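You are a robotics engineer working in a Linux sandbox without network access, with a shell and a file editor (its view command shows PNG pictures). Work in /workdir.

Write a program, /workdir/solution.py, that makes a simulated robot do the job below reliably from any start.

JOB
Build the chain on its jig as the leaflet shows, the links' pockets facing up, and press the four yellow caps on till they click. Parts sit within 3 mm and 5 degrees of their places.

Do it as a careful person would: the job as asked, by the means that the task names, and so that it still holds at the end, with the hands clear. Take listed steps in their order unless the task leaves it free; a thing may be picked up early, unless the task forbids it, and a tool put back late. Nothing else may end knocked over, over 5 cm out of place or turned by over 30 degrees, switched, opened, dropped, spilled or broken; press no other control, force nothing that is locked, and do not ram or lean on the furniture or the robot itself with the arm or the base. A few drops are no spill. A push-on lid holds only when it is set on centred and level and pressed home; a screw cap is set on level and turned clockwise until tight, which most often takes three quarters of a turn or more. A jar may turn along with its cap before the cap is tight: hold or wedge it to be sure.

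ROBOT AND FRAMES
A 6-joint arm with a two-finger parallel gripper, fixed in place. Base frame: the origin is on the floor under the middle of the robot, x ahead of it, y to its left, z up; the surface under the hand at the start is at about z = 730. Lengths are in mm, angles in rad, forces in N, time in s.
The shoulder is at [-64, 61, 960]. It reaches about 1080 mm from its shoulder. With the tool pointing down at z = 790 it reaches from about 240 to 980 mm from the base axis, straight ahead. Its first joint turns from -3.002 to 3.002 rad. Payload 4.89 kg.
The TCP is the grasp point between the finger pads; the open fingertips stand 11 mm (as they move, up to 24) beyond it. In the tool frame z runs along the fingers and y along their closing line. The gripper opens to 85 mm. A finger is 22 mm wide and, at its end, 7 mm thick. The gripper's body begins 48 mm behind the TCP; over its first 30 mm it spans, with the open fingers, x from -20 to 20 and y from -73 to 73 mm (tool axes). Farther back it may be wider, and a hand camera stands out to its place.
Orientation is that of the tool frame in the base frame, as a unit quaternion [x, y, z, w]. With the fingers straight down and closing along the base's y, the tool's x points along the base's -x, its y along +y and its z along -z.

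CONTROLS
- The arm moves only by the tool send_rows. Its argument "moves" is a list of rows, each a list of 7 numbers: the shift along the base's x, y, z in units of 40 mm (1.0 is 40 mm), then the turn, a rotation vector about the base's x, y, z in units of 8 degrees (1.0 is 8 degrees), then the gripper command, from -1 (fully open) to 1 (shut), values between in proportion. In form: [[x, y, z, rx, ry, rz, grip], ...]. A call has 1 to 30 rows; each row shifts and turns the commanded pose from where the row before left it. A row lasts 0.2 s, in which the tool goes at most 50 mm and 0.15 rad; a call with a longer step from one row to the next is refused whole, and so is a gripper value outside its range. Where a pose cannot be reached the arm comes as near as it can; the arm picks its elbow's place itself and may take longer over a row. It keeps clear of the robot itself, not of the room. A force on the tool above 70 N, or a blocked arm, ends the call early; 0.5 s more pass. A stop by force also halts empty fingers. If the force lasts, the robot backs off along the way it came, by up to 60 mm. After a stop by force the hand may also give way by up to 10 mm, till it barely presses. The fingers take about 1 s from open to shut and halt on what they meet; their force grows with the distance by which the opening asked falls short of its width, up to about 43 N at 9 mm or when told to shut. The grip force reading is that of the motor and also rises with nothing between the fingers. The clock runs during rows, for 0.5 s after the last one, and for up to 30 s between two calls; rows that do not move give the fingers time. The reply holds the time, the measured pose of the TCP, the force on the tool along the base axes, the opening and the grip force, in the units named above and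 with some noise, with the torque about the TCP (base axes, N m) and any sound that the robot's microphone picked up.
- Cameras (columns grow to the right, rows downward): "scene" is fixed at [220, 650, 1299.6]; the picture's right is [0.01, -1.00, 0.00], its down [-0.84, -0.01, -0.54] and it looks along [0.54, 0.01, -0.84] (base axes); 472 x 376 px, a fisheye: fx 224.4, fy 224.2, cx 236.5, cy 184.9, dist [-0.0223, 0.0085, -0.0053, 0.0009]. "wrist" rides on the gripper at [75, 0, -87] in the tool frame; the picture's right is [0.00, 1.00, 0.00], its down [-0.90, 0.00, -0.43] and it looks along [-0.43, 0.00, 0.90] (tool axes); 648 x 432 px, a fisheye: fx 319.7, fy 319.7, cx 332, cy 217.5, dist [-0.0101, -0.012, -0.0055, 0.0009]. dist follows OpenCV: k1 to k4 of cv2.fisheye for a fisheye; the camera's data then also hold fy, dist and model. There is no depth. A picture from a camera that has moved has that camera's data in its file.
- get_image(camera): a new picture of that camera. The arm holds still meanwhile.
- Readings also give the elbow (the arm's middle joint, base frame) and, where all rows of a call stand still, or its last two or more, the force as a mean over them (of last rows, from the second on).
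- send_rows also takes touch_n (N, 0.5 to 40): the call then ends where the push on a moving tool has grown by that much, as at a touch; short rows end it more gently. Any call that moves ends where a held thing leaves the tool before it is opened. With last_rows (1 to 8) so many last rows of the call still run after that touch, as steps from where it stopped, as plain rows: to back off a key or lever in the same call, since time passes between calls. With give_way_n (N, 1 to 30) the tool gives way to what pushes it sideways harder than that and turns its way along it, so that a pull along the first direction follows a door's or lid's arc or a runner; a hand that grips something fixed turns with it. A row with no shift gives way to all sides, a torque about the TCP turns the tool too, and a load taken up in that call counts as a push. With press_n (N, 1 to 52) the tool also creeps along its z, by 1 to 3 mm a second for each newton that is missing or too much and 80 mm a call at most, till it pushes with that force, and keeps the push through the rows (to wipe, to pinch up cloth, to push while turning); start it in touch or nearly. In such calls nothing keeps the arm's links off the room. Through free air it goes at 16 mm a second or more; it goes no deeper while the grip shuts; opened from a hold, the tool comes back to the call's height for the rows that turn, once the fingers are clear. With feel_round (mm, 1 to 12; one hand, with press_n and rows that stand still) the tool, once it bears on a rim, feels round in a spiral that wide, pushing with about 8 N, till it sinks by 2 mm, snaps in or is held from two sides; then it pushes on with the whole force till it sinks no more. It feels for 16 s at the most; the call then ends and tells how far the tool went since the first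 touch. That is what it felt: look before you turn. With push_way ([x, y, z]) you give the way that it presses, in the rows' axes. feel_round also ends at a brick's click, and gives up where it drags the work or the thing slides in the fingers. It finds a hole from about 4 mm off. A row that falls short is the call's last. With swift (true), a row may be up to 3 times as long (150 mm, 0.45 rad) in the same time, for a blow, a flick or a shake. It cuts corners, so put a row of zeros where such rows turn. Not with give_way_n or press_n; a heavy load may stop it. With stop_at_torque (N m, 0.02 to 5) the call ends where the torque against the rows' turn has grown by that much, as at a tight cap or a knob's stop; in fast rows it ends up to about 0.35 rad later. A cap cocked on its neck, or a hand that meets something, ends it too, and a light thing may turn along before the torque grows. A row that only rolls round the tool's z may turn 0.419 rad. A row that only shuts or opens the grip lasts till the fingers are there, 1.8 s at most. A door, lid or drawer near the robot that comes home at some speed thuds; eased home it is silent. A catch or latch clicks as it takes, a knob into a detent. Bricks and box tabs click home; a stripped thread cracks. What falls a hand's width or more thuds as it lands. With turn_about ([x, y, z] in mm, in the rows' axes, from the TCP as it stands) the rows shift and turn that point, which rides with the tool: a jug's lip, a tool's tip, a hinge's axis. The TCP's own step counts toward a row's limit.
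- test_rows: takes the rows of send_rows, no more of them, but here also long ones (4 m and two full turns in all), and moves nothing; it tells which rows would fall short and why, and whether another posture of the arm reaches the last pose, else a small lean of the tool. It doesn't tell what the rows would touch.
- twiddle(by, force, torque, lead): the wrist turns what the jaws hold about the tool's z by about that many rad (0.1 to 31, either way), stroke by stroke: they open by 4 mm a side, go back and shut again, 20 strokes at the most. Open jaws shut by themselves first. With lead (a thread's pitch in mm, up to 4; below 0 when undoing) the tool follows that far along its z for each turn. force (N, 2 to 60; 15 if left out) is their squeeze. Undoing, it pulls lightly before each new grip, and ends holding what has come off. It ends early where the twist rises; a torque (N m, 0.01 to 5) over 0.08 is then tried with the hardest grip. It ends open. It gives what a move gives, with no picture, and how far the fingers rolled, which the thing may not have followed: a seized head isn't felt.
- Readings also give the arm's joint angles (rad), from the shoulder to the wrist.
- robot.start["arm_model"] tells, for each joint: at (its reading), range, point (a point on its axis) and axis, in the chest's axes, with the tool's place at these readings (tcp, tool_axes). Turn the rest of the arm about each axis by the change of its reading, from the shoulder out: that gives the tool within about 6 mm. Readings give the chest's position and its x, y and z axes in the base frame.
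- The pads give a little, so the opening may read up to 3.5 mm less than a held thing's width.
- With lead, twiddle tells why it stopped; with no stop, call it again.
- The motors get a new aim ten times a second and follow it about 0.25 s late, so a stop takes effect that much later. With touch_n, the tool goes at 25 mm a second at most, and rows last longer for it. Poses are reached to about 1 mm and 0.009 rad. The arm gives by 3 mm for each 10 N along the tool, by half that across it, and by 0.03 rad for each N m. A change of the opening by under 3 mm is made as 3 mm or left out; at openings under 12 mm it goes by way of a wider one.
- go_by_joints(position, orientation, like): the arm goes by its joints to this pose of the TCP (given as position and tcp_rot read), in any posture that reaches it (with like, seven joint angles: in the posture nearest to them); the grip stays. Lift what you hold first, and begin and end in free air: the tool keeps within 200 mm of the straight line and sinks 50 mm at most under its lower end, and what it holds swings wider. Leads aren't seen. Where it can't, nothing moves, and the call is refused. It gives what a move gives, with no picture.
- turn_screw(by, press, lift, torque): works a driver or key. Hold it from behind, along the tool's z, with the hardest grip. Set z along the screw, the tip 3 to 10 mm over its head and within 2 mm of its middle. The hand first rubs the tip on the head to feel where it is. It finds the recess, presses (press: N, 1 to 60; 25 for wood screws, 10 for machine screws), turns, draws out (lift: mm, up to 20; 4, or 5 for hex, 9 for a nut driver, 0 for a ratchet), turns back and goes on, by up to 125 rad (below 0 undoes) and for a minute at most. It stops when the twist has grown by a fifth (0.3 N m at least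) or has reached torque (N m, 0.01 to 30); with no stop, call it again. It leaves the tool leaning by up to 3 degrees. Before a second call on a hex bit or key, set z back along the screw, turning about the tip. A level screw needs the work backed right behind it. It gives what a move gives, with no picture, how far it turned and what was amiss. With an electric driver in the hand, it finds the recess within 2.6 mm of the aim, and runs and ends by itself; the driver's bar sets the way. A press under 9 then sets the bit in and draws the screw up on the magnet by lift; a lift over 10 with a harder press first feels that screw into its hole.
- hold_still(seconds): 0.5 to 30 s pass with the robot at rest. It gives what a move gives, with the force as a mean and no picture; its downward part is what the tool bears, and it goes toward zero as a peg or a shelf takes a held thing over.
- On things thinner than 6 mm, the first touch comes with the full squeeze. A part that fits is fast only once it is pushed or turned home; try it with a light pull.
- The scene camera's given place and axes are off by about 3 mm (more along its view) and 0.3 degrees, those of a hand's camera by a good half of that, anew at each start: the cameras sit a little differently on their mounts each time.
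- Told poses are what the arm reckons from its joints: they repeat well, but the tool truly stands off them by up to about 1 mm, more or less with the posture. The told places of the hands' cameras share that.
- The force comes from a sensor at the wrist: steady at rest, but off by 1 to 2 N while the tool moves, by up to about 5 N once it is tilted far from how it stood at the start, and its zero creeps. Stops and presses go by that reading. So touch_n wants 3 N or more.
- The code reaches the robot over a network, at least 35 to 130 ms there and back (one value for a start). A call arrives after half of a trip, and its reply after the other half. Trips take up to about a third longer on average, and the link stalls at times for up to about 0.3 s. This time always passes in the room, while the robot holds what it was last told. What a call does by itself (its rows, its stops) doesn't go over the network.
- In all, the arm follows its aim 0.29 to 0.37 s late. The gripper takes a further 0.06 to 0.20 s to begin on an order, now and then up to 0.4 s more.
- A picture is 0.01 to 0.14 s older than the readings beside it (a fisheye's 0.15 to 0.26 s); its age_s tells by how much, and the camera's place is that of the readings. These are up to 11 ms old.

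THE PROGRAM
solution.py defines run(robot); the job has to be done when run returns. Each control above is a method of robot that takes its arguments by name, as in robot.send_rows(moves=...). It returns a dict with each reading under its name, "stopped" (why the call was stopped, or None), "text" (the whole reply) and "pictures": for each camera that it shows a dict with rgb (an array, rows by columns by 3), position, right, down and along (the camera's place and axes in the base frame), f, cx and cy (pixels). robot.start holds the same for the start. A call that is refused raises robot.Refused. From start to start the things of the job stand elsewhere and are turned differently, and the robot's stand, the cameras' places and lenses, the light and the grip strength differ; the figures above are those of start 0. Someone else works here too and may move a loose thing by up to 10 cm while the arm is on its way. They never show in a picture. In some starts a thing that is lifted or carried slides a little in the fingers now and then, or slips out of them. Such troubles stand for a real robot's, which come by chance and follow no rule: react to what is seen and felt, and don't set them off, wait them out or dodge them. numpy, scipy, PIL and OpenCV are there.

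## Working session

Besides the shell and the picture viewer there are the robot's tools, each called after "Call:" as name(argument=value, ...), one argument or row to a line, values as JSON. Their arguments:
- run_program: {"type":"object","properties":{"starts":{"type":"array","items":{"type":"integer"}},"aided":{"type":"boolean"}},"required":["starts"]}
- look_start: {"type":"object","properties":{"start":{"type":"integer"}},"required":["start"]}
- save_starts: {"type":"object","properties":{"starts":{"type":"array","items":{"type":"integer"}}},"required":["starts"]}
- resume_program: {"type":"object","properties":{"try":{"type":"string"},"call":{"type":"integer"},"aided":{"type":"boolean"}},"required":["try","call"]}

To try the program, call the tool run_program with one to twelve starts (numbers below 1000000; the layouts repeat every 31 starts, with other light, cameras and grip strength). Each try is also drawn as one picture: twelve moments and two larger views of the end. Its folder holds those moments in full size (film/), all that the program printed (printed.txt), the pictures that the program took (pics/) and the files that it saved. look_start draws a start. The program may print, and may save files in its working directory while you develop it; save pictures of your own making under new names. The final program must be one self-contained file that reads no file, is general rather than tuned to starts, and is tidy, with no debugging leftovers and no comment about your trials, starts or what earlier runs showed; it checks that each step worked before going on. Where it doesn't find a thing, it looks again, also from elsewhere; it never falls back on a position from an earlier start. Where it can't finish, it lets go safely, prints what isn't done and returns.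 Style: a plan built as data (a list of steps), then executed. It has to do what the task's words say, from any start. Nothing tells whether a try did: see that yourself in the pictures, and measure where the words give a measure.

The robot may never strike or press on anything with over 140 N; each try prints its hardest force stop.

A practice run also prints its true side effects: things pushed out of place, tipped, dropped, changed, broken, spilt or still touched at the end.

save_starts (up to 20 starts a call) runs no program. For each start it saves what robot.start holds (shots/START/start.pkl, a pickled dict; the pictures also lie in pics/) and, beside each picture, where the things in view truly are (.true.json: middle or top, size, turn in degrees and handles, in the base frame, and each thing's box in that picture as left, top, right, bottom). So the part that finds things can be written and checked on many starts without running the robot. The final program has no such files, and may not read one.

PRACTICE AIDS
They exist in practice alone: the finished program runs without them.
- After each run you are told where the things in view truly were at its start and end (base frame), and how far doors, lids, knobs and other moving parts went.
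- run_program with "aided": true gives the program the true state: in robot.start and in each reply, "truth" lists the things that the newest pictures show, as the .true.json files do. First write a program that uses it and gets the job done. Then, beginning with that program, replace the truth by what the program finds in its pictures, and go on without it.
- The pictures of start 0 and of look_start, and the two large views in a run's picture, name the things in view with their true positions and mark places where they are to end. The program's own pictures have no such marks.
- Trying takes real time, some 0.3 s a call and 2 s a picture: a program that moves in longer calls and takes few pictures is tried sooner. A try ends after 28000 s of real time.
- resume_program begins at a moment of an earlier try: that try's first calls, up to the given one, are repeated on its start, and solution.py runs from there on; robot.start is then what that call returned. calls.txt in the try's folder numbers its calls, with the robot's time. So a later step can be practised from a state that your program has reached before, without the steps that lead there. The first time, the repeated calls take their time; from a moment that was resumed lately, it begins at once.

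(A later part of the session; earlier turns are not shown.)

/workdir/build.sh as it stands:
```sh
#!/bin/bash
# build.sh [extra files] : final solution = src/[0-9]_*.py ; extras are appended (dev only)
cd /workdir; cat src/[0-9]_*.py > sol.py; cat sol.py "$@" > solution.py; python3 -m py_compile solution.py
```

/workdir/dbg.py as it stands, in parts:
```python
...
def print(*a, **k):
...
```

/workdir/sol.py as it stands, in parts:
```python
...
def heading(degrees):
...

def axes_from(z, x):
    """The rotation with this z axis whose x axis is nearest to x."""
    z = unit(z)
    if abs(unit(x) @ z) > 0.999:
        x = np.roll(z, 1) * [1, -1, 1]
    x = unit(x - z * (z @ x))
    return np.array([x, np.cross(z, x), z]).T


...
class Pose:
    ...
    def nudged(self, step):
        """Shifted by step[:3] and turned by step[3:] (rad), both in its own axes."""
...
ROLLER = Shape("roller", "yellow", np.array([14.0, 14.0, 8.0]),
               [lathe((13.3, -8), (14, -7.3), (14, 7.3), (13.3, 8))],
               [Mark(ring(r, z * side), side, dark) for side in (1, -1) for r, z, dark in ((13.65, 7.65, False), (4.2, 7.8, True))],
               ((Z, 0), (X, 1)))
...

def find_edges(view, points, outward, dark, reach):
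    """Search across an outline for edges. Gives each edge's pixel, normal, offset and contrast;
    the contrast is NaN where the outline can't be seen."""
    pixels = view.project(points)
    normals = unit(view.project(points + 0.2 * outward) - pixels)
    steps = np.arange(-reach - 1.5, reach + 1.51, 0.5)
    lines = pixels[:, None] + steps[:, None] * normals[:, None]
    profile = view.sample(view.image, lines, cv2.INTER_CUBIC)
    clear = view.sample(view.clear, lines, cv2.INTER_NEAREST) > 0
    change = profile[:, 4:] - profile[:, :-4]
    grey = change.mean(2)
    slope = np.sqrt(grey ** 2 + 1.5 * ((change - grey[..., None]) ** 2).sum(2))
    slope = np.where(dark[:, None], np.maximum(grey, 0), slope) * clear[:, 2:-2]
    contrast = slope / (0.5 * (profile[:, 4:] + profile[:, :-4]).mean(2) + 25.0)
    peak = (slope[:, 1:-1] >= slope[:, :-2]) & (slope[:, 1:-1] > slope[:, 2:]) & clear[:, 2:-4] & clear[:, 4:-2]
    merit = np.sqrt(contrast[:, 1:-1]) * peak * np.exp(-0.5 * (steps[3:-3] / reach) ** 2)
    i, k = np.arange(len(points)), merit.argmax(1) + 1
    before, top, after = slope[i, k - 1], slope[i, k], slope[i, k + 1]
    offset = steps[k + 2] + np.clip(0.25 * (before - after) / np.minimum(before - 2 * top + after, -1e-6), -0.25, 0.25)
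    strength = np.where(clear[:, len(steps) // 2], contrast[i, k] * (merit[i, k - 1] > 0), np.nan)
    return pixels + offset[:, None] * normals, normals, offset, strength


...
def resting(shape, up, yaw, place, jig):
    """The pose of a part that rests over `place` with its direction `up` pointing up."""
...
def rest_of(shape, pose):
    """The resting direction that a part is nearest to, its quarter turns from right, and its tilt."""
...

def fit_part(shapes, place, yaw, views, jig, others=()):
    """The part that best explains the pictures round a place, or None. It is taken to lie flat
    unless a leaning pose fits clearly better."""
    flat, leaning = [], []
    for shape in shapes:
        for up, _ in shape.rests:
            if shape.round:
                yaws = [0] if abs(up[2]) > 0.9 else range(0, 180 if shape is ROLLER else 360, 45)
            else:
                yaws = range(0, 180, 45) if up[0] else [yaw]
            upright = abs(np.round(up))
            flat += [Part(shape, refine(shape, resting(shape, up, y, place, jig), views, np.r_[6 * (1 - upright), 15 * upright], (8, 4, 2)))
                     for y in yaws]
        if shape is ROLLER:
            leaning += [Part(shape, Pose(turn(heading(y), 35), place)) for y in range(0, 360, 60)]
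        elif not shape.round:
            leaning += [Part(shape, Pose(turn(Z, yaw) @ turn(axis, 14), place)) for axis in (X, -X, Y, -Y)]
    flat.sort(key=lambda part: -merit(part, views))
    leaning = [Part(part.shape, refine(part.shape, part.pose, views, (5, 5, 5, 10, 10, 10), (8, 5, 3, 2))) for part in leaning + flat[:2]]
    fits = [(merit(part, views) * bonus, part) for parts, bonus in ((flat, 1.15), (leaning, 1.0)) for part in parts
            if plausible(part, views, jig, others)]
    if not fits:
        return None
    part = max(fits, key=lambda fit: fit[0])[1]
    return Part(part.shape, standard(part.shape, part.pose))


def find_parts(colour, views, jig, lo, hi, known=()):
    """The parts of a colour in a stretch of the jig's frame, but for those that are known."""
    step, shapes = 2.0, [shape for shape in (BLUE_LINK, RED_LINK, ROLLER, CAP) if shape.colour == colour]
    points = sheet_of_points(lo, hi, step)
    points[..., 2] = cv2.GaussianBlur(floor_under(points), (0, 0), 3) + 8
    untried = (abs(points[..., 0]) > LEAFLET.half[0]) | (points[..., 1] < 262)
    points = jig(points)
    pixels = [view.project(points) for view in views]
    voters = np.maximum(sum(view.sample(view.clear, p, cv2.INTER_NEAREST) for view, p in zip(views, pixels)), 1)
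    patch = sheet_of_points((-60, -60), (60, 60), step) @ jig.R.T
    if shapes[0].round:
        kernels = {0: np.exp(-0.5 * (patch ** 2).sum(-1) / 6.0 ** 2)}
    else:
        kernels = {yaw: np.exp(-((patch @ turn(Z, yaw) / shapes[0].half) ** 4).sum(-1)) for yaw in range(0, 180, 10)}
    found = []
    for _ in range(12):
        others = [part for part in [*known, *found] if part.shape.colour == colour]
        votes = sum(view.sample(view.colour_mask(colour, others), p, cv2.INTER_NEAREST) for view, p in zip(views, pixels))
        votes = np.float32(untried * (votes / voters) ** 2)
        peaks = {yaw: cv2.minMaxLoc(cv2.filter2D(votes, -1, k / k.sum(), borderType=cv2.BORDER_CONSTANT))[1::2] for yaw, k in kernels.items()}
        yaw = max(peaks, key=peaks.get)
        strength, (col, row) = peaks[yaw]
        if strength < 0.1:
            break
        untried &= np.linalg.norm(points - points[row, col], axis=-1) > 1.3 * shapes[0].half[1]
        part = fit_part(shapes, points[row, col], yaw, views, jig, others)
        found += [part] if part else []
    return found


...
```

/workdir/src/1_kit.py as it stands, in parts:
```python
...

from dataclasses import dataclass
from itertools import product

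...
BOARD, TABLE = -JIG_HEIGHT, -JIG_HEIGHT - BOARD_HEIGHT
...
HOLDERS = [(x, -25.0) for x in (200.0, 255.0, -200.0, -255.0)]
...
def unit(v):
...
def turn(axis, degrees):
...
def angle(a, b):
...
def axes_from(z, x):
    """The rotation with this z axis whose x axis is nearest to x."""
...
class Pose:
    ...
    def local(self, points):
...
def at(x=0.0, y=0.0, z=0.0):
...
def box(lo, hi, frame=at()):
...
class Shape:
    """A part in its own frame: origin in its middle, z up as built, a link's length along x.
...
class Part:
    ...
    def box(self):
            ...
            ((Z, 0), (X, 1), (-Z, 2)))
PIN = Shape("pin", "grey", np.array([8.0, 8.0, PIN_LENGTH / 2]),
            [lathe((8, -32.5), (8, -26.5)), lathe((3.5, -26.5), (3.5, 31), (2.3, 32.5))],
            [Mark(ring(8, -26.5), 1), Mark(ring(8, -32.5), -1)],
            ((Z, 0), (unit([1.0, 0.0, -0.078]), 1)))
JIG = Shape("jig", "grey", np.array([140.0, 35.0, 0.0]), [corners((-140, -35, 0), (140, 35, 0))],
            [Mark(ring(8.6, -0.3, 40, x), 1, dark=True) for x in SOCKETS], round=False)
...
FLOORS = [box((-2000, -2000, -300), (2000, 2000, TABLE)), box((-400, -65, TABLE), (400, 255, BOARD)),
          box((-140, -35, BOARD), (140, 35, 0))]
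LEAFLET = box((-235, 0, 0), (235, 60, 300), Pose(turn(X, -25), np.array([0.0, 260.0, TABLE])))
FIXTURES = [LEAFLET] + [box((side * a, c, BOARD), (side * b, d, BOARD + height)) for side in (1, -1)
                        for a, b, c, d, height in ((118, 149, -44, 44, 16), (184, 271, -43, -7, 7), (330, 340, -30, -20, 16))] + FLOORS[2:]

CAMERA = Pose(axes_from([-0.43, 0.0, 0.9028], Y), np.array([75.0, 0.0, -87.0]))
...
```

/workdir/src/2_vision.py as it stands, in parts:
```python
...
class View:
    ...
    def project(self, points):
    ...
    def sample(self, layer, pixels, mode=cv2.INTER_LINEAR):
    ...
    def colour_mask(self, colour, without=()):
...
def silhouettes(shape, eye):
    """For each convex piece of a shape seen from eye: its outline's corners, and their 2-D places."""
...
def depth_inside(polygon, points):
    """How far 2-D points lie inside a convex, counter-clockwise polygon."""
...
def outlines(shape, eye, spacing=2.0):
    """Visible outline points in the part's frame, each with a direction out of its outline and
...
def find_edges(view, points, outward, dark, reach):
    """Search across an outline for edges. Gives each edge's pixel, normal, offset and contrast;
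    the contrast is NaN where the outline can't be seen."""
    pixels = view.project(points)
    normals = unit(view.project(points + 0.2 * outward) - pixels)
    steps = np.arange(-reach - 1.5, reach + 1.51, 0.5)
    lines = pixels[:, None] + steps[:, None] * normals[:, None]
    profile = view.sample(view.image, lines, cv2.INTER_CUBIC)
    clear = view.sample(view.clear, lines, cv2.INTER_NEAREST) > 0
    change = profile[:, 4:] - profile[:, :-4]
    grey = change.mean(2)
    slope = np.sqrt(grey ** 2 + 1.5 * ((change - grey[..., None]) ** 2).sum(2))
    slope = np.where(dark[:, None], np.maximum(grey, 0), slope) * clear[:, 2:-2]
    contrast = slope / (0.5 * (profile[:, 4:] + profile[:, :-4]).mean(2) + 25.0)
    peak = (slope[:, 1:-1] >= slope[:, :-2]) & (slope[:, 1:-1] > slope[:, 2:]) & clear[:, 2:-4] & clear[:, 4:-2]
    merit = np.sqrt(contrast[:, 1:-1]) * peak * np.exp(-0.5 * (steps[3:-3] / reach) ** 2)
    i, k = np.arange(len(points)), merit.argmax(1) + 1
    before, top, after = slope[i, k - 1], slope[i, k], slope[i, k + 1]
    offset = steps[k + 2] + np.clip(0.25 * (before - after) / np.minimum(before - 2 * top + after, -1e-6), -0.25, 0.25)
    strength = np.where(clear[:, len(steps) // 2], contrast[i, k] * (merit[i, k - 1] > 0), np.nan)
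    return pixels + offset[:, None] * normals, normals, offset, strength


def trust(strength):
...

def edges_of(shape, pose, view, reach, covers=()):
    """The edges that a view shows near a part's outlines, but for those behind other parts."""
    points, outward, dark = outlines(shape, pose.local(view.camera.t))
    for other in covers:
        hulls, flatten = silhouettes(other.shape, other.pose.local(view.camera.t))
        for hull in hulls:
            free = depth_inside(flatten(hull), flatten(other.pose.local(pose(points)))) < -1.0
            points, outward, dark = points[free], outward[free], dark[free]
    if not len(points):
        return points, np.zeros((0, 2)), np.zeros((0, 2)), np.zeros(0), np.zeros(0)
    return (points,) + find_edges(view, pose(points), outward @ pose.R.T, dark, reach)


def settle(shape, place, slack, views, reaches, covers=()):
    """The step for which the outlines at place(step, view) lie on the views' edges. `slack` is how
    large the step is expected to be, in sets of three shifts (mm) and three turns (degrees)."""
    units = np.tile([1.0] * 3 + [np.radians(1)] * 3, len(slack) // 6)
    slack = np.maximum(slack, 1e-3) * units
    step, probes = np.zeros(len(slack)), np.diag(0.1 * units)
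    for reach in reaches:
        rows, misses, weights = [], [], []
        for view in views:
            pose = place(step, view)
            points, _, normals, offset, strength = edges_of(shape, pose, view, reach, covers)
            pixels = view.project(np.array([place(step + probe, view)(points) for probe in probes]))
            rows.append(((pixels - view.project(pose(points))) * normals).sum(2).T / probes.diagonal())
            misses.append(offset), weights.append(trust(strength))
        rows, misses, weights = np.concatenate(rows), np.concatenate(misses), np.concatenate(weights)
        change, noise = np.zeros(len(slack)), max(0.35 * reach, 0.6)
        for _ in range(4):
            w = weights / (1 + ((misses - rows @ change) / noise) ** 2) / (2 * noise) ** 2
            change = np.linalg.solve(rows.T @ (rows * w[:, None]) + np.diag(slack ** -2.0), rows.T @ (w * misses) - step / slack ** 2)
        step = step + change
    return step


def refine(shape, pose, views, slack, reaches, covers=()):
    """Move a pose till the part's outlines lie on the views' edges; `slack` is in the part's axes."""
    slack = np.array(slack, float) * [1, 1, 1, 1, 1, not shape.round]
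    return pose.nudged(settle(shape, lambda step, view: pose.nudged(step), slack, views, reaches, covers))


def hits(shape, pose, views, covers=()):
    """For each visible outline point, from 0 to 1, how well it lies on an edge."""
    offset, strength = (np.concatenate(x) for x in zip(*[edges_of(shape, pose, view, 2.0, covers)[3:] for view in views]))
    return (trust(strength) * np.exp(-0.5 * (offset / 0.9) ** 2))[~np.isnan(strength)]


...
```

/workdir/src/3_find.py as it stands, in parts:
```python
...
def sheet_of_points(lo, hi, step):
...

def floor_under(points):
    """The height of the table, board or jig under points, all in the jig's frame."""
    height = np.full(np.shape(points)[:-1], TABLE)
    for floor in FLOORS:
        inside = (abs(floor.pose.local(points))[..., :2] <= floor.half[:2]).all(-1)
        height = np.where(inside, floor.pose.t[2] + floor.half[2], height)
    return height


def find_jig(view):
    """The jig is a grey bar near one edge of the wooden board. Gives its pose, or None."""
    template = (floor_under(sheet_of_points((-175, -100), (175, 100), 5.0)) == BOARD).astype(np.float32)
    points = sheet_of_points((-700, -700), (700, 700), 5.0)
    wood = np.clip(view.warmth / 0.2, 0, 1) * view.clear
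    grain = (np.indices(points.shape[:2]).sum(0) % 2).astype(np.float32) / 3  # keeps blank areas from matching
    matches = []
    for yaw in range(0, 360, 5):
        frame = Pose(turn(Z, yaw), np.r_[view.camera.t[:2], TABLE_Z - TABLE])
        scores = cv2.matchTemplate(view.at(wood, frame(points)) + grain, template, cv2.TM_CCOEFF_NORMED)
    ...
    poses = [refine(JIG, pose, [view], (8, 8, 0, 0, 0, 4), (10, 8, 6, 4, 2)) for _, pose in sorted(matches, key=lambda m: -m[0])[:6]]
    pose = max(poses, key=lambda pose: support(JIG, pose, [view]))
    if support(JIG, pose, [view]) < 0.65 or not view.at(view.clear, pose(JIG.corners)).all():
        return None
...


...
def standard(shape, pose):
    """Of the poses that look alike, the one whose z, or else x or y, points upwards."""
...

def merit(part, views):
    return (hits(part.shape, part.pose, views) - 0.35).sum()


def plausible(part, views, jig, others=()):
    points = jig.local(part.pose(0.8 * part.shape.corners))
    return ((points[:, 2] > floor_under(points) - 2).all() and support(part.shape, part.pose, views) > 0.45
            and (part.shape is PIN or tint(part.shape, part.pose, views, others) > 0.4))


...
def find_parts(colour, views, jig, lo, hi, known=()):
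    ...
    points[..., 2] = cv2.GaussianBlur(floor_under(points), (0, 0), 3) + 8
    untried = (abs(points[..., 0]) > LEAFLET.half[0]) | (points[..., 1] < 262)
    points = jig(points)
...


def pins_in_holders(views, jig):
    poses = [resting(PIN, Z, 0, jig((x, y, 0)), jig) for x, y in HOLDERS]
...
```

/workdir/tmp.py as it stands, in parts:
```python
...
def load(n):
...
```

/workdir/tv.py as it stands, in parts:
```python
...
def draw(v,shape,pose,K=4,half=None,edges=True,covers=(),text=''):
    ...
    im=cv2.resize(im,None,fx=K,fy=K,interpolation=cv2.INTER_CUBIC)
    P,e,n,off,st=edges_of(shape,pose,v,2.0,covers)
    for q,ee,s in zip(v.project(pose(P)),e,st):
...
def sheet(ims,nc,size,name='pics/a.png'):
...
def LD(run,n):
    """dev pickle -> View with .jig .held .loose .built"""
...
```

```bash
cd /workdir && cp -r src src_v1 && python3 - <<'E'
import re
def sub(f,a,b,n=1):
    s=open(f).read(); assert s.count(a)>=1,(f,a); open(f,'w').write(s.replace(a,b) if n==0 else s.replace(a,b,n))
k='src/1_kit.py'
sub(k,'from dataclasses import dataclass\n','from collections import Counter\nfrom contextlib import suppress\nfrom dataclasses import dataclass\n')
sub(k,'''            ((Z, 0), (unit([1.0, 0.0, -0.078]), 1)))''','''            ((Z, 0), (PIN_LYING, 1)))''')
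sub(k,'PIN = Shape("pin"','PIN_LYING = unit([1.0, 0.0, -0.078])\nPIN = Shape("pin"')
sub(k,'''FIXTURES = [LEAFLET] + [box((side * a, c, BOARD), (side * b, d, BOARD + height)) for side in (1, -1)
                        for a, b, c, d, height in ((118, 149, -44, 44, 16), (184, 271, -43, -7, 7), (330, 340, -30, -20, 16))] + FLOORS[2:]
''','''TRAYS = [box((side * 184, -43, BOARD), (side * 271, -7, BOARD + 6.5)) for side in (1, -1)]
BRACKETS = [box((side * 118, -44, BOARD), (side * 149, 44, BOARD + 16)) for side in (1, -1)]
PEGS = [box((side * 330, -30, BOARD), (side * 340, -20, BOARD + 16)) for side in (1, -1)]
FIXTURES = [LEAFLET, *BRACKETS, *PEGS]
''')
v='src/2_vision.py'
sub(v,'''def edges_of(shape, pose, view, reach, covers=()):
    """The edges that a view shows near a part's outlines, but for those behind other parts."""
    points, outward, dark = outlines(shape, pose.local(view.camera.t))
    for other in covers:
        hulls, flatten = silhouettes(other.shape, other.pose.local(view.camera.t))
        for hull in hulls:
            free = depth_inside(flatten(hull), flatten(other.pose.local(pose(points)))) < -1.0
            points, outward, dark = points[free], outward[free], dark[free]
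    if not len(points):
        return points, np.zeros((0, 2)), np.zeros((0, 2)), np.zeros(0), np.zeros(0)
    return (points,) + find_edges(view, pose(points), outward @ pose.R.T, dark, reach)
''','''def edges_of(shape, pose, view, reach):
    """A part's outline points, and the edges that a view shows near them."""
    points, outward, dark = outlines(shape, pose.local(view.camera.t))
    return points, *find_edges(view, pose(points), outward @ pose.R.T, dark, reach)
''')
sub(v,'reaches, covers=()):','reaches):',0)
sub(v,'points, _, normals, offset, strength = edges_of(shape, pose, view, reach, covers)','points, normals, offset, strength = edges_of(shape, pose, view, reach)')
sub(v,'views, reaches, covers))','views, reaches))')
sub(v,'''Gives each edge's pixel, normal, offset and contrast;
    the contrast is NaN where the outline can't be seen."""''','''Gives each edge's normal, offset and contrast; the
    contrast is NaN where the outline can't be seen."""''')
sub(v,'return pixels + offset[:, None] * normals, normals, offset, strength','return normals, offset, strength')
s=open(v).read(); i=s.index('def hits(')
open(v,'w').write(s[:i]+'''def hits(part, views):
    """The part's visible outline points, and for each, from 0 to 1, how well it lies on an edge."""
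    points, _, offset, strength = map(np.concatenate, zip(*[edges_of(part.shape, part.pose, view, 2.0) for view in views]))
    seen = ~np.isnan(strength)
    return points[seen], (trust(strength) * np.exp(-0.5 * (offset / 0.9) ** 2))[seen]


def merit(part, views):
    return (hits(part, views)[1] - 0.35).sum()


def support(part, views):
    """The share of the outlines that lies on edges; of a pin, that of its head or shaft, if less."""
    points, found = hits(part, views)
    head = np.hypot(points[:, 0], points[:, 1]) > 5
    return min(piece.sum() / max(len(piece), 15) for piece in ([found[head], found[~head]] if part.shape is PIN else [found]))


def tint(part, views, others=()):
    """The share of the part's place in the pictures that has its colour, not owed to other parts."""
    coloured = seen = 0
    for view in views:
        place = cv2.fillConvexPoly(np.zeros_like(view.clear), view.hull(part.pose(0.9 * part.shape.corners)), 1) & view.clear
        coloured, seen = coloured + (place & view.colour_mask(part.shape.colour, others)).sum(), seen + place.sum()
    return coloured / max(seen, 20)


def shown(part, views, others=()):
    return support(part, views) > 0.45 and (part.shape is PIN or tint(part, views, others) > 0.4)
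''')
f='src/3_find.py'
sub(f,'''def floor_under(points):
    """The height of the table, board or jig under points, all in the jig's frame."""
    height = np.full(np.shape(points)[:-1], TABLE)
    for floor in FLOORS:
''','''def floor_under(points, floors=FLOORS):
    """The height of the table, board or jig under points, all in the jig's frame."""
    height = np.full(np.shape(points)[:-1], TABLE)
    for floor in floors:
''')
sub(f,'support(JIG, pose, [view])','support(Part(JIG, pose), [view])',0)
sub(f,'''def merit(part, views):
    return (hits(part.shape, part.pose, views) - 0.35).sum()


''','')
sub(f,'''    points = jig.local(part.pose(0.8 * part.shape.corners))
    return ((points[:, 2] > floor_under(points) - 2).all() and support(part.shape, part.pose, views) > 0.45
            and (part.shape is PIN or tint(part.shape, part.pose, views, others) > 0.4))
''','''    points = jig.local(part.pose(0.8 * part.shape.solids[-1]))
    return (points[:, 2] > floor_under(points) - 2).all() and shown(part, views, others)
''')
s=open(f).read(); i=s.index('def pins_in_holders(')
open(f,'w').write(s[:i]+'''def fit_pin(guess, views, jig):
    """The pin near a guessed pose, or None."""
    pose = refine(PIN, guess, views, (3, 3, 3, 5, 5, 0), (4, 3, 2))
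    if angle(pose.up, Z) < 4:
        pose = refine(PIN, at(*pose.t), views, (1, 1, 1, 0, 0, 0), (2,))
    pin = Part(PIN, standard(PIN, pose))
    return pin if plausible(pin, views, jig) else None


def edge_field(view, points):
    """A plan view of the edges of uncoloured things, as unit vectors at twice their angle, so that
    the sign of the contrast doesn't matter. A third layer tells where the view is clear."""
    pixels = view.project(points)
    logs = np.log(view.sample(view.image, pixels) + 25)
    dx, dy = (cv2.Sobel(logs, -1, *order) for order in ((1, 0), (0, 1)))
    coloured = cv2.dilate(np.uint8(sum(view.masks.values())), np.ones((5, 5)))
    clear, coloured = (view.sample(layer, pixels, cv2.INTER_NEAREST) > 0 for layer in (view.clear, coloured))
    edges = (cv2.Canny(np.int16(1000 * dx), np.int16(1000 * dy), 150, 300, L2gradient=True) > 0) & clear & ~coloured
    return np.dstack([unit(np.dstack([(dx ** 2 - dy ** 2).sum(2), 2 * (dx * dy).sum(2)])) * edges[..., None], clear])


def pin_matches(field, step, R):
    """How well a pin's outline fits each place of an edge field. Lines that run on beyond the pin's
    ends count against it."""
    points, outward, _ = outlines(PIN, 1000 * R[2], 1.0)
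    weights = np.where(abs(outward[:, 2]) > 0.7, 2.0, 1.0)
    if R[2, 2] < 0.5:
        beyond = np.array([(0, y, z) for y in (-3.5, 3.5) for z in np.r_[-60:-36, 37:61]])
        points, outward, weights = np.r_[points, beyond], np.r_[outward, 0 * beyond + Y], np.r_[weights, [-1] * len(beyond)]
    margin = int(64 / step)
    (col, row), (x, y) = np.round(R[:2] @ points.T / step).astype(int) + margin, R[:2] @ outward.T
    template = np.zeros((2 * margin + 1, 2 * margin + 1, 2), np.float32)
    np.add.at(template, (row, col), unit(np.c_[x ** 2 - y ** 2, 2 * x * y]) * weights[:, None])
    return cv2.matchTemplate(cv2.copyMakeBorder(field, *[margin] * 4, cv2.BORDER_CONSTANT), template, cv2.TM_CCORR)


def find_pins(views, jig, lo, hi, known=()):
    """The pins, standing or lying, but for those that are known. Steel has no colour of its own, so
    they are found by their outlines."""
    step = 1.5
    points = sheet_of_points(lo, (hi[0], min(hi[1], LEAFLET_FOOT)), step)
    points[..., 2] = cv2.GaussianBlur(floor_under(points, FLOORS + TRAYS), (0, 0), 6) + 5.5
    votes = sum(edge_field(view, jig(points)) for view in views)
    field = cv2.GaussianBlur(np.float32(votes[..., :2] / np.maximum(votes[..., 2:], 2)), (0, 0), 0.7)
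    guesses = [jig * at(x, y, BOARD + PIN.half[2]) for x, y in HOLDERS]
    for turns, lift in (([np.eye(3)], PIN.half[2] - 5.5), ([turn(Z, yaw) @ axes_from(PIN_LYING, Z).T for yaw in range(0, 360, 9)], 0)):
        scores = np.array([pin_matches(field, step, R) for R in turns])
        best = scores.max(0)
        for _ in range(40):
            col, row = cv2.minMaxLoc(best)[3]
            guesses.append(jig * Pose(turns[scores[:, row, col].argmax()], points[row, col] + lift * Z))
            cv2.circle(best, (col, row), 4, 0, -1)
    pins, axis = [], np.linspace(-30 * Z, 30 * Z, 21)
    for pin in sorted(filter(None, (fit_pin(guess, views, jig) for guess in guesses)), key=lambda pin: -support(pin, views)):
        taken = [other.pose(axis) for other in [*known, *pins] if other.shape is PIN]
        if all(np.linalg.norm(line[:, None] - pin.pose(axis), axis=-1).min() > 7 for line in taken):
            pins.append(pin)
    return pins
''')
sub(f,'(points[..., 1] < 262)','(points[..., 1] < LEAFLET_FOOT)')
sub(k,"LEAFLET = box((-235, 0, 0), (235, 60, 300), Pose(turn(X, -25), np.array([0.0, 260.0, TABLE])))","LEAFLET_FOOT = 260.0\nLEAFLET = box((-235, 0, 0), (235, 60, 300), Pose(turn(X, -25), np.array([0.0, LEAFLET_FOOT, TABLE])))")
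t='tv.py'
sub(t,"P,e,n,off,st=edges_of(shape,pose,v,2.0,covers)","P,n,off,st=edges_of(shape,pose,v,2.0); e=v.project(pose(P))+n*off[:,None]")
E
./build.sh dbg.py
cat > t_pin.py <<'E'
from tv import *
import time,sys
np.set_printoptions(precision=1,suppress=True,linewidth=200)
for r in ('011_start3','011_start12','011_start19'):
    T=[t for t in pickle.load(open(f'runs/{r}/truth.pk','rb')) if t['name']=='chain pin']
    close=[[LD(r,19+2*i),LD(r,20+2*i)] for i in range(4)]
    for ns in ((7,8,9),(10,11,12),range(13,19)):
        vs=[LD(r,n) for n in ns]; J=vs[0].jig; t0=time.time(); P=find_pins(vs,J,(-540,-280),(540,370)); print(r,ns,round(time.time()-t0,1),len(P))
        for p in P:
            i=int(np.argmin([np.linalg.norm(p.pose.t-t['centre']) for t in T])); t=T[i]; s=''
            if ns[0]>7 and np.linalg.norm(p.pose.t-t['centre'])<70:
                q=fit_pin(p.pose,close[i],J); s=q and f"close {q.pose.t-t['centre']} T{angle(q.pose.up,Z):.0f}/{t['tilt']} {support(q,close[i]):.2f}"
            print(f"    {J.local(p.pose.t)} T{angle(p.pose.up,Z):.0f} sup {support(p,vs):.2f}",p.pose.t-t['centre'] if ns[0]>7 else '',s)
E
python3 t_pin.py
```

```text
011_start3 (7, 8, 9) 5.9 4
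    [-255.1  -25.9   10.7] T0 sup 0.72  
    [255.2 -25.3  13.1] T0 sup 0.65  
    [-200.9  -25.9    8.2] T0 sup 0.65  
    [200.4 -25.    7.8] T0 sup 0.60  
011_start3 (10, 11, 12) 5.7 4
    [45.9 74.9  9.5] T0 sup 0.82 [ 0.3 -0.1  0.5] close [0.1 0.2 0.5] T0/0 0.72
    [178.9  41.1   9.7] T0 sup 0.79 [ 0.6 -0.1  0.7] close [-0.   0.2  0.6] T0/0 0.78
    [-226.2  -25.8  -14. ] T93 sup 0.67 [ 0.7 -2.  -0.1] None
    [201.  -24.7   8.1] T0 sup 0.61 [ 1.7 -1.2 -0.9] close [ 0.5 -0.3  1. ] T0/0 0.78
011_start3 range(13, 19) 7.7 4
    [45.7 75.1 10.2] T0 sup 0.83 [0.4 0.2 1.1] close [0.1 0.2 0.5] T0/0 0.72
    [178.4  41.1  10.1] T0 sup 0.74 [0.2 0.4 1.1] close [-0.   0.1  0.6] T0/0 0.77
    [-229.9  -25.8  -11.8] T95 sup 0.58 [-1.9  0.6  2.2] close [-2.4  0.9  5.3] T92/90 0.46
    [199.7 -24.9   9.8] T0 sup 0.56 [ 0.6 -0.4  0.8] close [ 0.5 -0.3  1.2] T0/0 0.78
011_start12 (7, 8, 9) 5.5 4
    [-256.2  -25.5    9.6] T0 sup 0.77  
    [254.2 -24.4  13.2] T0 sup 0.76  
    [201.6 -25.3   7.8] T0 sup 0.75  
    [-200.8  -25.4    8.3] T0 sup 0.68  
011_start12 (10, 11, 12) 5.8 4
    [37.7 75.1  9.3] T0 sup 0.82 [1.  0.9 0.3] close [0.9 1.3 0.7] T0/0 0.76
    [178.2  41.1   7.9] T0 sup 0.77 [ 1.2  0.4 -1. ] close [1.1 1.2 0.8] T0/0 0.73
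    [199.4 -24.5  12.8] T0 sup 0.73 [-0.3  1.1  3.8] close [0.9 0.2 1.1] T0/0 0.77
    [-285.4  -24.1  -19.5] T98 sup 0.56 [-0.4  2.7 -4.4] None
011_start12 range(13, 19) 7.6 4
    [37.8 74.8  9.7] T0 sup 0.84 [0.9 0.7 0.7] close [0.9 1.3 0.7] T0/0 0.77
    [177.2  41.1   9.6] T0 sup 0.73 [0.5 1.2 0.7] close [1.1 1.2 1. ] T0/0 0.71
    [200.7 -25.    8.7] T0 sup 0.68 [ 0.3 -0.2 -0.2] close [ 1.1 -0.  -0.6] T0/0 0.75
    [-283.2  -24.8  -19.1] T99 sup 0.57 [ 0.7  0.6 -4.1] None
011_start19 (7, 8, 9) 5.5 5
    [-200.9  -25.8    8.1] T0 sup 0.77  
    [254.9 -25.1  12.4] T0 sup 0.76  
    [-253.3  -25.4   13.3] T0 sup 0.74  
    [201.3 -25.6   8.2] T0 sup 0.70  
    [216.5 -37.8 -13.6] T96 sup 0.46  
011_start19 (10, 11, 12) 5.5 5
    [179.5  40.1   9.4] T0 sup 0.72 [-0.7 -1.3  0.4] close [-0.9 -0.4  1.3] T0/0 0.69
    [-201.   -24.8    8.4] T4 sup 0.65 [ 17.8 -12.4  22.4] None
    [-32.  109.2 -17.3] T94 sup 0.51 [-0.1 -1.6  0.7] None
    [186.5  -9.3 -16.9] T92 sup 0.49 [-10.7  -4.1  -2.9] None
    [-216.3  -31.2  -14.6] T94 sup 0.47 [ 2.4 -6.2 -0.6] None
011_start19 range(13, 19) 7.7 4
    [179.   40.1   9.5] T0 sup 0.76 [-1.1 -0.9  0.5] close [-0.9 -0.4  1.3] T0/0 0.68
    [-34.6 111.8 -20.3] T93 sup 0.50 [-0.   2.  -2.3] None
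    [-222.   -33.4  -10.8] T94 sup 0.49 [-3.1 -3.7  3.2] None
    [192.    1.1 -18.2] T94 sup 0.48 [ 0.5 -0.6 -4.2] close [ 0.  -0.3 -2.6] T94/90 0.57
```

```bash
cd /workdir && cat > t_pin2.py <<'E'
from tv import *
np.set_printoptions(precision=1,suppress=True,linewidth=200)
ims=[]
for r,i,yaw in (('011_start3',1,135),('011_start12',1,135),('011_start19',0,15),('011_start19',1,315),('011_start19',2,63)):
    t=[t for t in pickle.load(open(f'runs/{r}/truth.pk','rb')) if t['name']=='chain pin'][i]
    vs=[LD(r,19+2*i),LD(r,20+2*i)]; J=vs[0].jig
    g=Pose(J.R@turn(Z,yaw+45)@axes_from(PIN_LYING,Z).T,np.array(t['centre']))
    p=refine(PIN,g,vs,(1,1,1,5,5,0),(3,2,2)); pts,f=hits(Part(PIN,p),vs); h=np.hypot(*pts[:,:2].T)>5
    print(r,i,p.t-t['centre'],angle(p.up,Z),t['tilt'],f[h].mean(),f[~h].mean())
    for v in vs: ims.append(draw(v,PIN,p,K=4,half=62))
sheet(ims,4,440)
E
python3 t_pin2.py
```

```text
011_start3 1 [-0.3  0.5  0.4] 92.27289959213189 90 0.31466030391291516 0.6088467553451957
011_start12 1 [-0.2 -0.1 -0.1] 98.13541256087358 100 0.4599659237404108 0.4086011511232404
011_start19 0 [-0.1 -0.3  0.1] 94.88432447495816 95 0.5367193701389543 0.6329342049528479
011_start19 1 [ 0.5 -0.7  0. ] 92.19466376725225 90 0.5772329081836278 0.7560104674819478
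011_start19 2 [-0.2  0.4 -0.6] 92.46315455310238 90 0.6104187856271809 0.6265735032314477
```

View /workdir/pics/a.png

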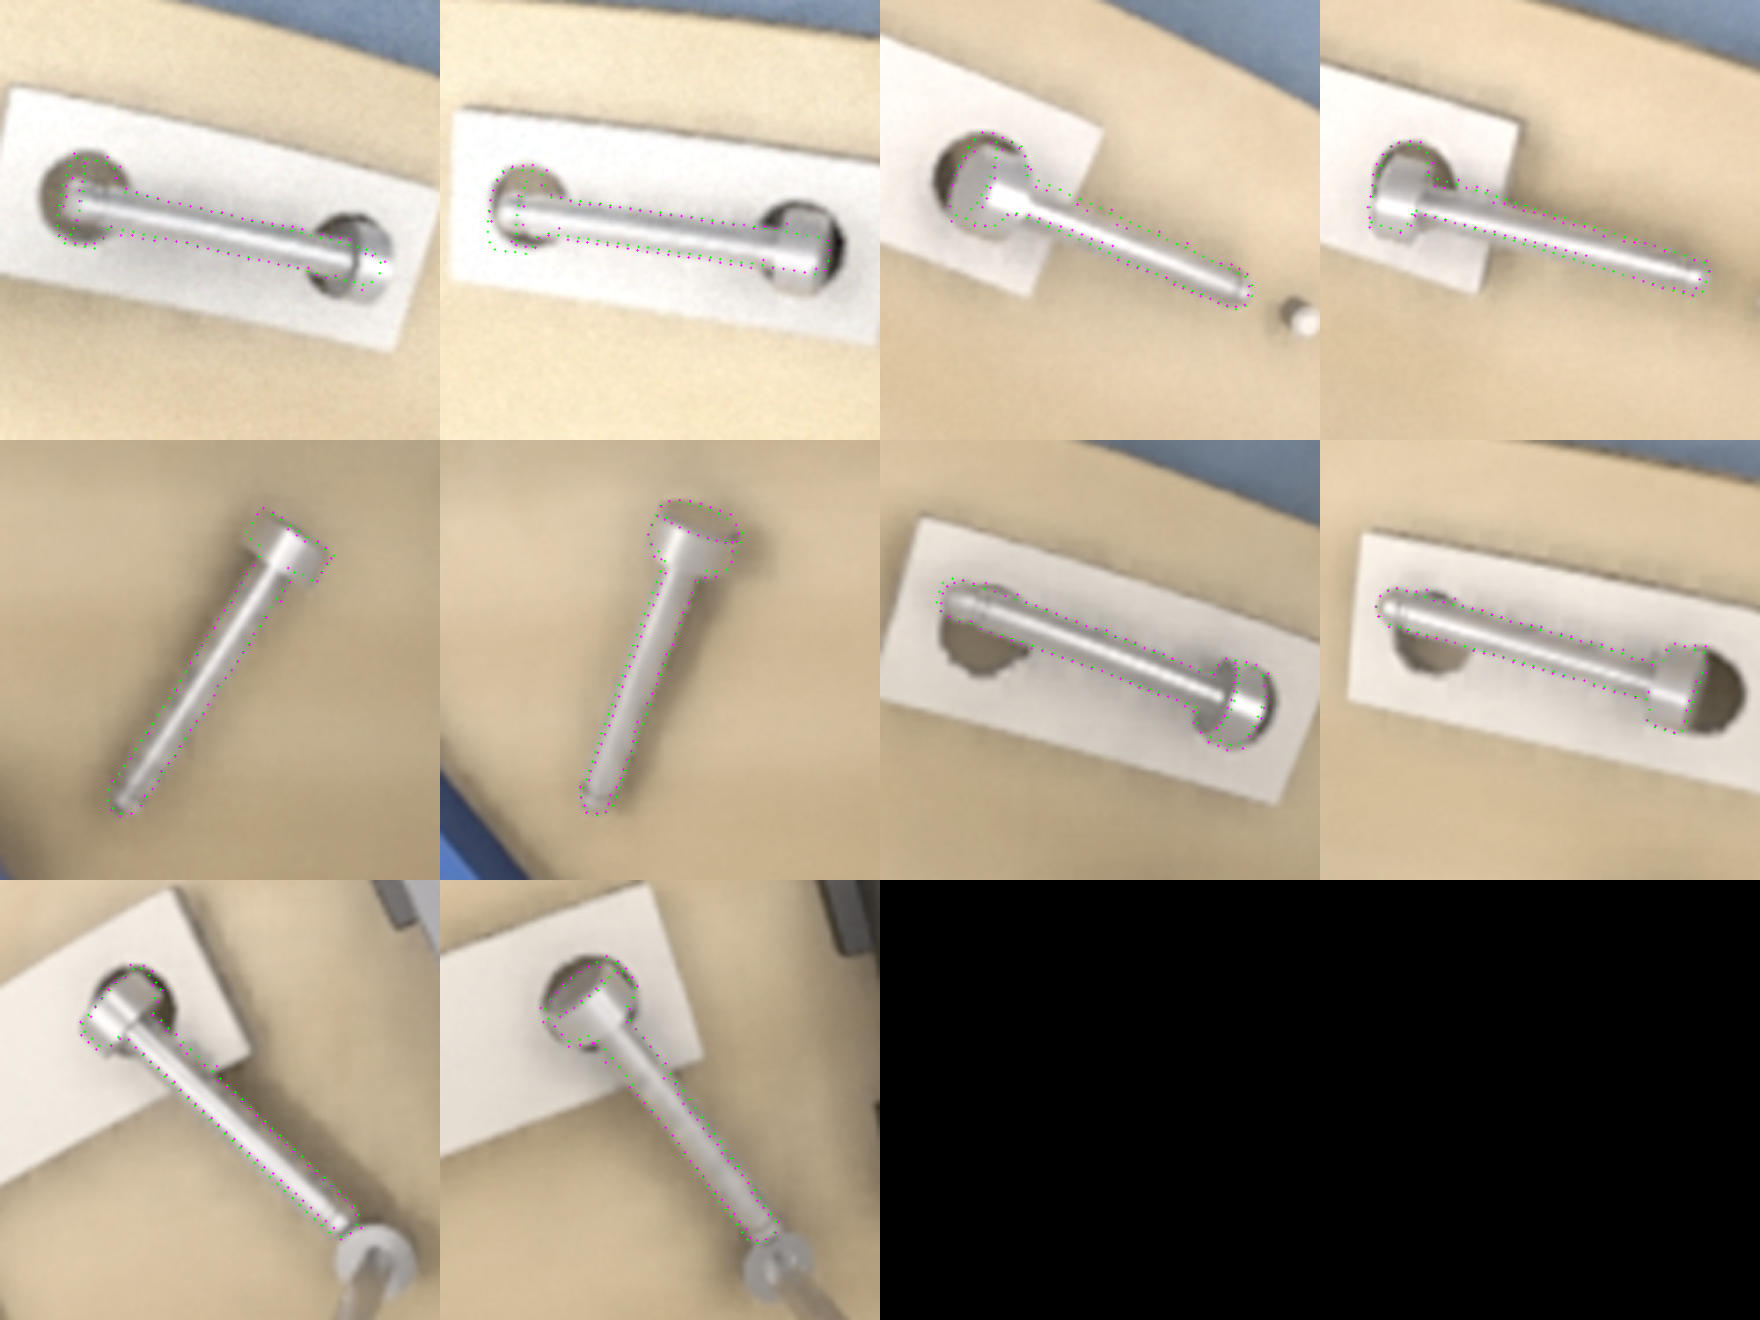

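```bash
cd /workdir && python3 - <<'E'
def sub(f,a,b,n=1):
    s=open(f).read(); assert s.count(a)>=1,(f,a); open(f,'w').write(s.replace(a,b) if n==0 else s.replace(a,b,n))
v='src/2_vision.py'; f='src/3_find.py'
sub(v,'def find_edges(view, points, outward, dark, reach):','HUE = [6.0]\ndef find_edges(view, points, outward, dark, reach, hue_weight):')
sub(v,'grey ** 2 + 1.5 * (','grey ** 2 + hue_weight * (')
sub(v,'outward @ pose.R.T, dark, reach)','outward @ pose.R.T, dark, reach, HUE[0] if shape is PIN else 1.5)')
s=open(f).read(); i=s.index('def fit_part('); j=s.index('def find_parts(')
s=s[:i]+'''def lay(shape, up, yaw, place, views, jig, reaches):
    """Fit a part that rests on the floor with its direction `up` pointing up."""
    upright = abs(np.round(up))
    return Part(shape, refine(shape, resting(shape, up, yaw, place, jig), views, np.r_[6 * (1 - upright), 15 * upright], reaches))


def best_fit(flat, leaning, views, jig, others=()):
    """The best of several fits, or None. A part is taken to lie flat unless leaning fits clearly better."""
    fits = [(merit(part, views) * bonus, part) for parts, bonus in ((flat, 1.15), (leaning, 1.0)) for part in parts
            if plausible(part, views, jig, others)]
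    if not fits:
        return None
    part = max(fits, key=lambda fit: fit[0])[1]
    return Part(part.shape, standard(part.shape, part.pose))


def fit_part(shapes, place, yaw, views, jig, others=()):
    """The coloured part that best explains the pictures round a place, or None."""
    flat, leaning = [], []
    for shape in shapes:
        for up, _ in shape.rests:
            if shape.round:
                yaws = [0] if abs(up[2]) > 0.9 else range(0, 180 if shape is ROLLER else 360, 45)
            else:
                yaws = range(0, 180, 45) if up[0] else [yaw]
            flat += [lay(shape, up, y, place, views, jig, (8, 4, 2)) for y in yaws]
        if shape is ROLLER:
            leaning += [Part(shape, Pose(turn(heading(y), 35), place)) for y in range(0, 360, 60)]
        elif not shape.round:
            leaning += [Part(shape, Pose(turn(Z, yaw) @ turn(axis, 14), place)) for axis in (X, -X, Y, -Y)]
    flat.sort(key=lambda part: -merit(part, views))
    leaning = [Part(part.shape, refine(part.shape, part.pose, views, (5, 5, 5, 10, 10, 10), (8, 5, 3, 2))) for part in leaning + flat[:2]]
    return best_fit(flat, leaning, views, jig, others)


'''+s[j:]
i=s.index('def fit_pin('); j=s.index('def edge_field(')
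s=s[:i]+'''def fit_pin(guess, views, jig, thorough=False):
    """The pin near a guessed pose, or None. The shine along a lying pin can mislead a fit, so a
    thorough one starts from all round the guess, and with the head at either end."""
    def fitted(poses):
        pins = [Part(PIN, refine(PIN, pose, views, (3, 3, 3, 5, 5, 0), (3, 2, 2))) for pose in poses]
        return max(pins, key=lambda pin: merit(pin, views))

    pin = fitted([guess])
    if thorough and pin.pose.up[2] < 0.9:
        pin = fitted(guess.nudged([x, y, z, np.radians(swing + end), 0, 0])
                     for x, y, z, swing, end in product((0, -4, 4), (0, -3, 3), (0, -7, 7), (0, -6, 6), (0, 180)))
        pin = fitted(pin.pose.nudged([x, y, z, 0, np.radians(tilt), 0]) for x, y, z, tilt in product((0, -2, 2), (0, -1.5, 1.5), (0, -3, 3), (0, -4, 4)))
    flat = lay(PIN, rest_of(PIN, pin.pose)[0], bearing(pin.pose.up), pin.pose.t, views, jig, (3, 2))
    return best_fit([flat], [pin], views, jig)


'''+s[j:]
open(f,'w').write(s)
sub('src/1_kit.py','def axes_from(','def bearing(direction):\n    return np.degrees(np.arctan2(direction[1], direction[0]))\n\n\ndef axes_from(')
E
./build.sh dbg.py
python3 -c "
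from sol import *
print(resting(PIN,PIN_LYING,30,np.zeros(3),at()).up)"
cat > t_pin.py <<'E'
from tv import *
import time,sys,sol
sol.HUE[0]=float(sys.argv[1])
np.set_printoptions(precision=1,suppress=True,linewidth=200)
for r in ('011_start3','011_start12','011_start19'):
    T=[t for t in pickle.load(open(f'runs/{r}/truth.pk','rb')) if t['name']=='chain pin']
    close=[[LD(r,19+2*i),LD(r,20+2*i)] for i in range(4)]
    for ns in ((7,8,9),(10,11,12),range(13,19)):
        vs=[LD(r,n) for n in ns]; J=vs[0].jig; t0=time.time(); P=find_pins(vs,J,(-540,-280),(540,370)); print(r,ns,round(time.time()-t0,1),len(P),[round(support(p,vs),2).item() for p in P])
        for p in P:
            if p.pose.up[2]>0.999 and ns[0]!=10: continue
            i=int(np.argmin([np.linalg.norm(p.pose.t-t['centre']) for t in T])); t=T[i]; s=''
            if ns[0]>7 and np.linalg.norm(p.pose.t-t['centre'])<70:
                q=fit_pin(p.pose,close[i],J,True); s=q and f"close {q.pose.t-t['centre']} T{angle(q.pose.up,Z):.0f}/{t['tilt']} y{bearing(q.pose.up):.0f} {support(q,close[i]):.2f}"
            print(f"    {J.local(p.pose.t)} T{angle(p.pose.up,Z):.0f} sup {support(p,vs):.2f}",p.pose.t-t['centre'] if ns[0]>7 else '',s)
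E
python3 t_pin.py 6 > o1.txt & python3 t_pin.py 1.5 > o2.txt; wait; cat o1.txt; echo; cat o2.txt
```

```text
[ 0.86340291  0.49848591 -0.0777638 ]
011_start3 (7, 8, 9) 7.4 4 [0.75, 0.71, 0.65, 0.62]
011_start3 (10, 11, 12) 7.3 4 [0.79, 0.78, 0.68, 0.63]
    [45.9 74.9  8.5] T0 sup 0.79 [ 0.3 -0.1 -0.5] close [ 0.2  0.3 -0.5] T0/0 y-149 0.69
    [179.7  41.1   8.5] T0 sup 0.78 [ 1.1 -0.6 -0.5] close [ 0.1  0.2 -0.5] T0/0 y-172 0.74
    [-227.7  -26.3  -18.2] T94 sup 0.68 [-0.7 -1.3 -4.2] close [ 1.3 -1.5  1.7] T89/90 y-45 0.70
    [201.3 -24.7   8.5] T0 sup 0.63 [ 1.8 -1.4 -0.5] close [ 0.5 -0.1 -0.5] T0/0 y-176 0.68
011_start3 range(13, 19) 11.2 4 [0.8, 0.73, 0.56, 0.52]
    [-229.7  -25.5  -10.6] T93 sup 0.56 [-1.5  0.7  3.4] close [ 1.  -1.6  2.8] T89/90 y-45 0.70
011_start12 (7, 8, 9) 7.7 4 [0.77, 0.75, 0.69, 0.6]
011_start12 (10, 11, 12) 7.2 4 [0.82, 0.76, 0.71, 0.51]
    [37.8 75.1  8.5] T0 sup 0.82 [ 1.1  0.9 -0.5] close [ 0.9  1.3 -0.5] T0/0 y-159 0.66
    [178.1  41.1   8.5] T0 sup 0.76 [ 1.1  0.5 -0.5] close [1.  1.2 0.8] T1/0 y-144 0.78
    [201.6 -24.9   8.5] T0 sup 0.71 [ 1.  -0.7 -0.5] close [ 1.1  0.1 -0.5] T0/0 y142 0.75
    [-285.   -24.1  -18. ] T94 sup 0.51 [-0.1  2.4 -3. ] close [ 0.3  1.2 -0.7] T100/100 y135 0.70
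011_start12 range(13, 19) 11.4 4 [0.78, 0.78, 0.69, 0.51]
    [-283.3  -25.5  -18.1] T94 sup 0.51 [ 0.1  0.1 -3.1] close [ 0.3  1.2 -0.8] T100/100 y135 0.69
011_start19 (7, 8, 9) 7.9 4 [0.78, 0.77, 0.72, 0.64]
011_start19 (10, 11, 12) 7.3 5 [0.73, 0.6, 0.58, 0.51, 0.45]
    [180.1  40.1   8.5] T0 sup 0.73 [-0.3 -1.6 -0.5] close [-0.8 -0.4  1.1] T0/0 y-179 0.67
    [-31.9 109.5 -18.1] T94 sup 0.60 [ 0.3 -1.5 -0.1] close [-0.  -0.3 -0.1] T94/95 y15 0.56
    [-223.   -28.8  -12.7] T96 sup 0.58 [-0.6  0.2  1.3] close [ 0.3 -0.6  0.1] T90/90 y-49 0.62
    [186.5  -9.4 -16.8] T92 sup 0.51 [-10.8  -4.1  -2.8] None
    [227.8 -10.9 -18. ] T94 sup 0.45 [ 17.2 -34.4  -4. ] None
011_start19 range(13, 19) 11.9 5 [0.75, 0.6, 0.49, 0.48, 0.48]
    [-33.2 110.6 -18.1] T94 sup 0.60 [ 0.1  0.2 -0.1] close [-0.  -0.3 -0.1] T94/95 y15 0.56
    [-221.8  -33.5  -10.5] T94 sup 0.49 [-3.1 -3.9  3.5] None
    [-228.2  -28.9  -18.1] T94 sup 0.48 [-4.4  3.9 -4.1] close [ 0.6 -0.6 -0.4] T91/90 y-49 0.64
    [191.7   1.5 -18.1] T94 sup 0.48 [ 0.6 -0.1 -4.1] close [-0.2  0.4 -1.1] T91/90 y66 0.66

011_start3 (7, 8, 9) 7.4 4 [0.7, 0.65, 0.65, 0.63]
011_start3 (10, 11, 12) 7.5 4 [0.79, 0.76, 0.68, 0.62]
    [179.8  41.1   8.5] T0 sup 0.79 [ 1.2 -0.6 -0.5] close [ 0.1  0.2 -0.5] T0/0 y172 0.74
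    [45.8 74.9  8.5] T0 sup 0.76 [ 0.3 -0.  -0.5] close [ 0.2  0.3 -0.5] T0/0 y-163 0.70
    [-227.7  -26.3  -18.2] T94 sup 0.68 [-0.7 -1.3 -4.2] close [ 1.2 -1.3  1.5] T90/90 y-45 0.69
    [201.2 -24.8   8.5] T0 sup 0.62 [ 1.8 -1.4 -0.5] close [ 0.5 -0.1 -0.5] T0/0 y173 0.68
011_start3 range(13, 19) 11.3 4 [0.78, 0.72, 0.57, 0.51]
    [-229.6  -25.4  -10.7] T93 sup 0.57 [-1.5  0.7  3.3] close [ 1.1 -1.5  2.4] T90/90 y-45 0.69
011_start12 (7, 8, 9) 7.8 4 [0.75, 0.74, 0.74, 0.67]
011_start12 (10, 11, 12) 7.3 5 [0.8, 0.77, 0.7, 0.64, 0.46]
    [37.7 75.1  8.5] T0 sup 0.80 [ 1.1  0.9 -0.5] close [ 0.9  1.4 -0.5] T0/0 y-145 0.71
    [178.1  41.1   8.5] T0 sup 0.77 [ 1.1  0.5 -0.5] close [ 1.2  1.3 -0.5] T0/0 y-166 0.72
    [201.6 -24.9   8.5] T0 sup 0.70 [ 1.  -0.7 -0.5] close [ 1.1  0.1 -0.5] T0/0 y-175 0.75
    [-285.4  -24.   -18.8] T99 sup 0.64 [-0.4  2.7 -3.8] close [ 0.3  1.2 -0.8] T100/100 y135 0.54
    [-265.4  -14.8   11.3] T2 sup 0.46 [20.3 -4.9 26.3] None
011_start12 range(13, 19) 11.5 4 [0.78, 0.72, 0.68, 0.54]
    [-283.3  -24.3  -18.1] T94 sup 0.54 [ 0.9  1.  -3.1] None
011_start19 (7, 8, 9) 7.5 4 [0.78, 0.77, 0.71, 0.62]
011_start19 (10, 11, 12) 7.6 4 [0.72, 0.6, 0.58, 0.48]
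    [180.   40.1   8.5] T0 sup 0.72 [-0.4 -1.6 -0.5] close [-0.8 -0.4  1.2] T0/0 y162 0.67
    [-31.7 109.1 -18.1] T94 sup 0.60 [ 0.2 -1.9 -0.1] close [ 0.1 -0.3 -0.1] T94/95 y16 0.52
    [-223.   -28.9  -13. ] T97 sup 0.58 [-0.7  0.2  1. ] close [ 0.4 -0.5 -0.1] T90/90 y-49 0.63
    [186.6  -9.4 -17. ] T93 sup 0.48 [-10.8  -4.2  -3. ] None
011_start19 range(13, 19) 11.6 5 [0.76, 0.49, 0.49, 0.47, 0.46]
    [191.6   1.5 -18.1] T94 sup 0.49 [ 0.5 -0.  -4.1] close [ 0.5  0.3 -1.9] T91/90 y65 0.62
    [-221.8  -33.5  -10.5] T94 sup 0.49 [-3.1 -3.9  3.5] close [-1.4  0.2  2.8] T86/90 y141 0.49
    [-228.1  -29.   -18.1] T94 sup 0.47 [-4.4  3.8 -4.1] close [ 0.4 -0.7  0.1] T90/90 y-49 0.64
    [-27.8 108.5 -18. ] T94 sup 0.46 [ 2.4 -5.1 -0. ] close [ 0.2 -0.3  0. ] T94/95 y15 0.52
```

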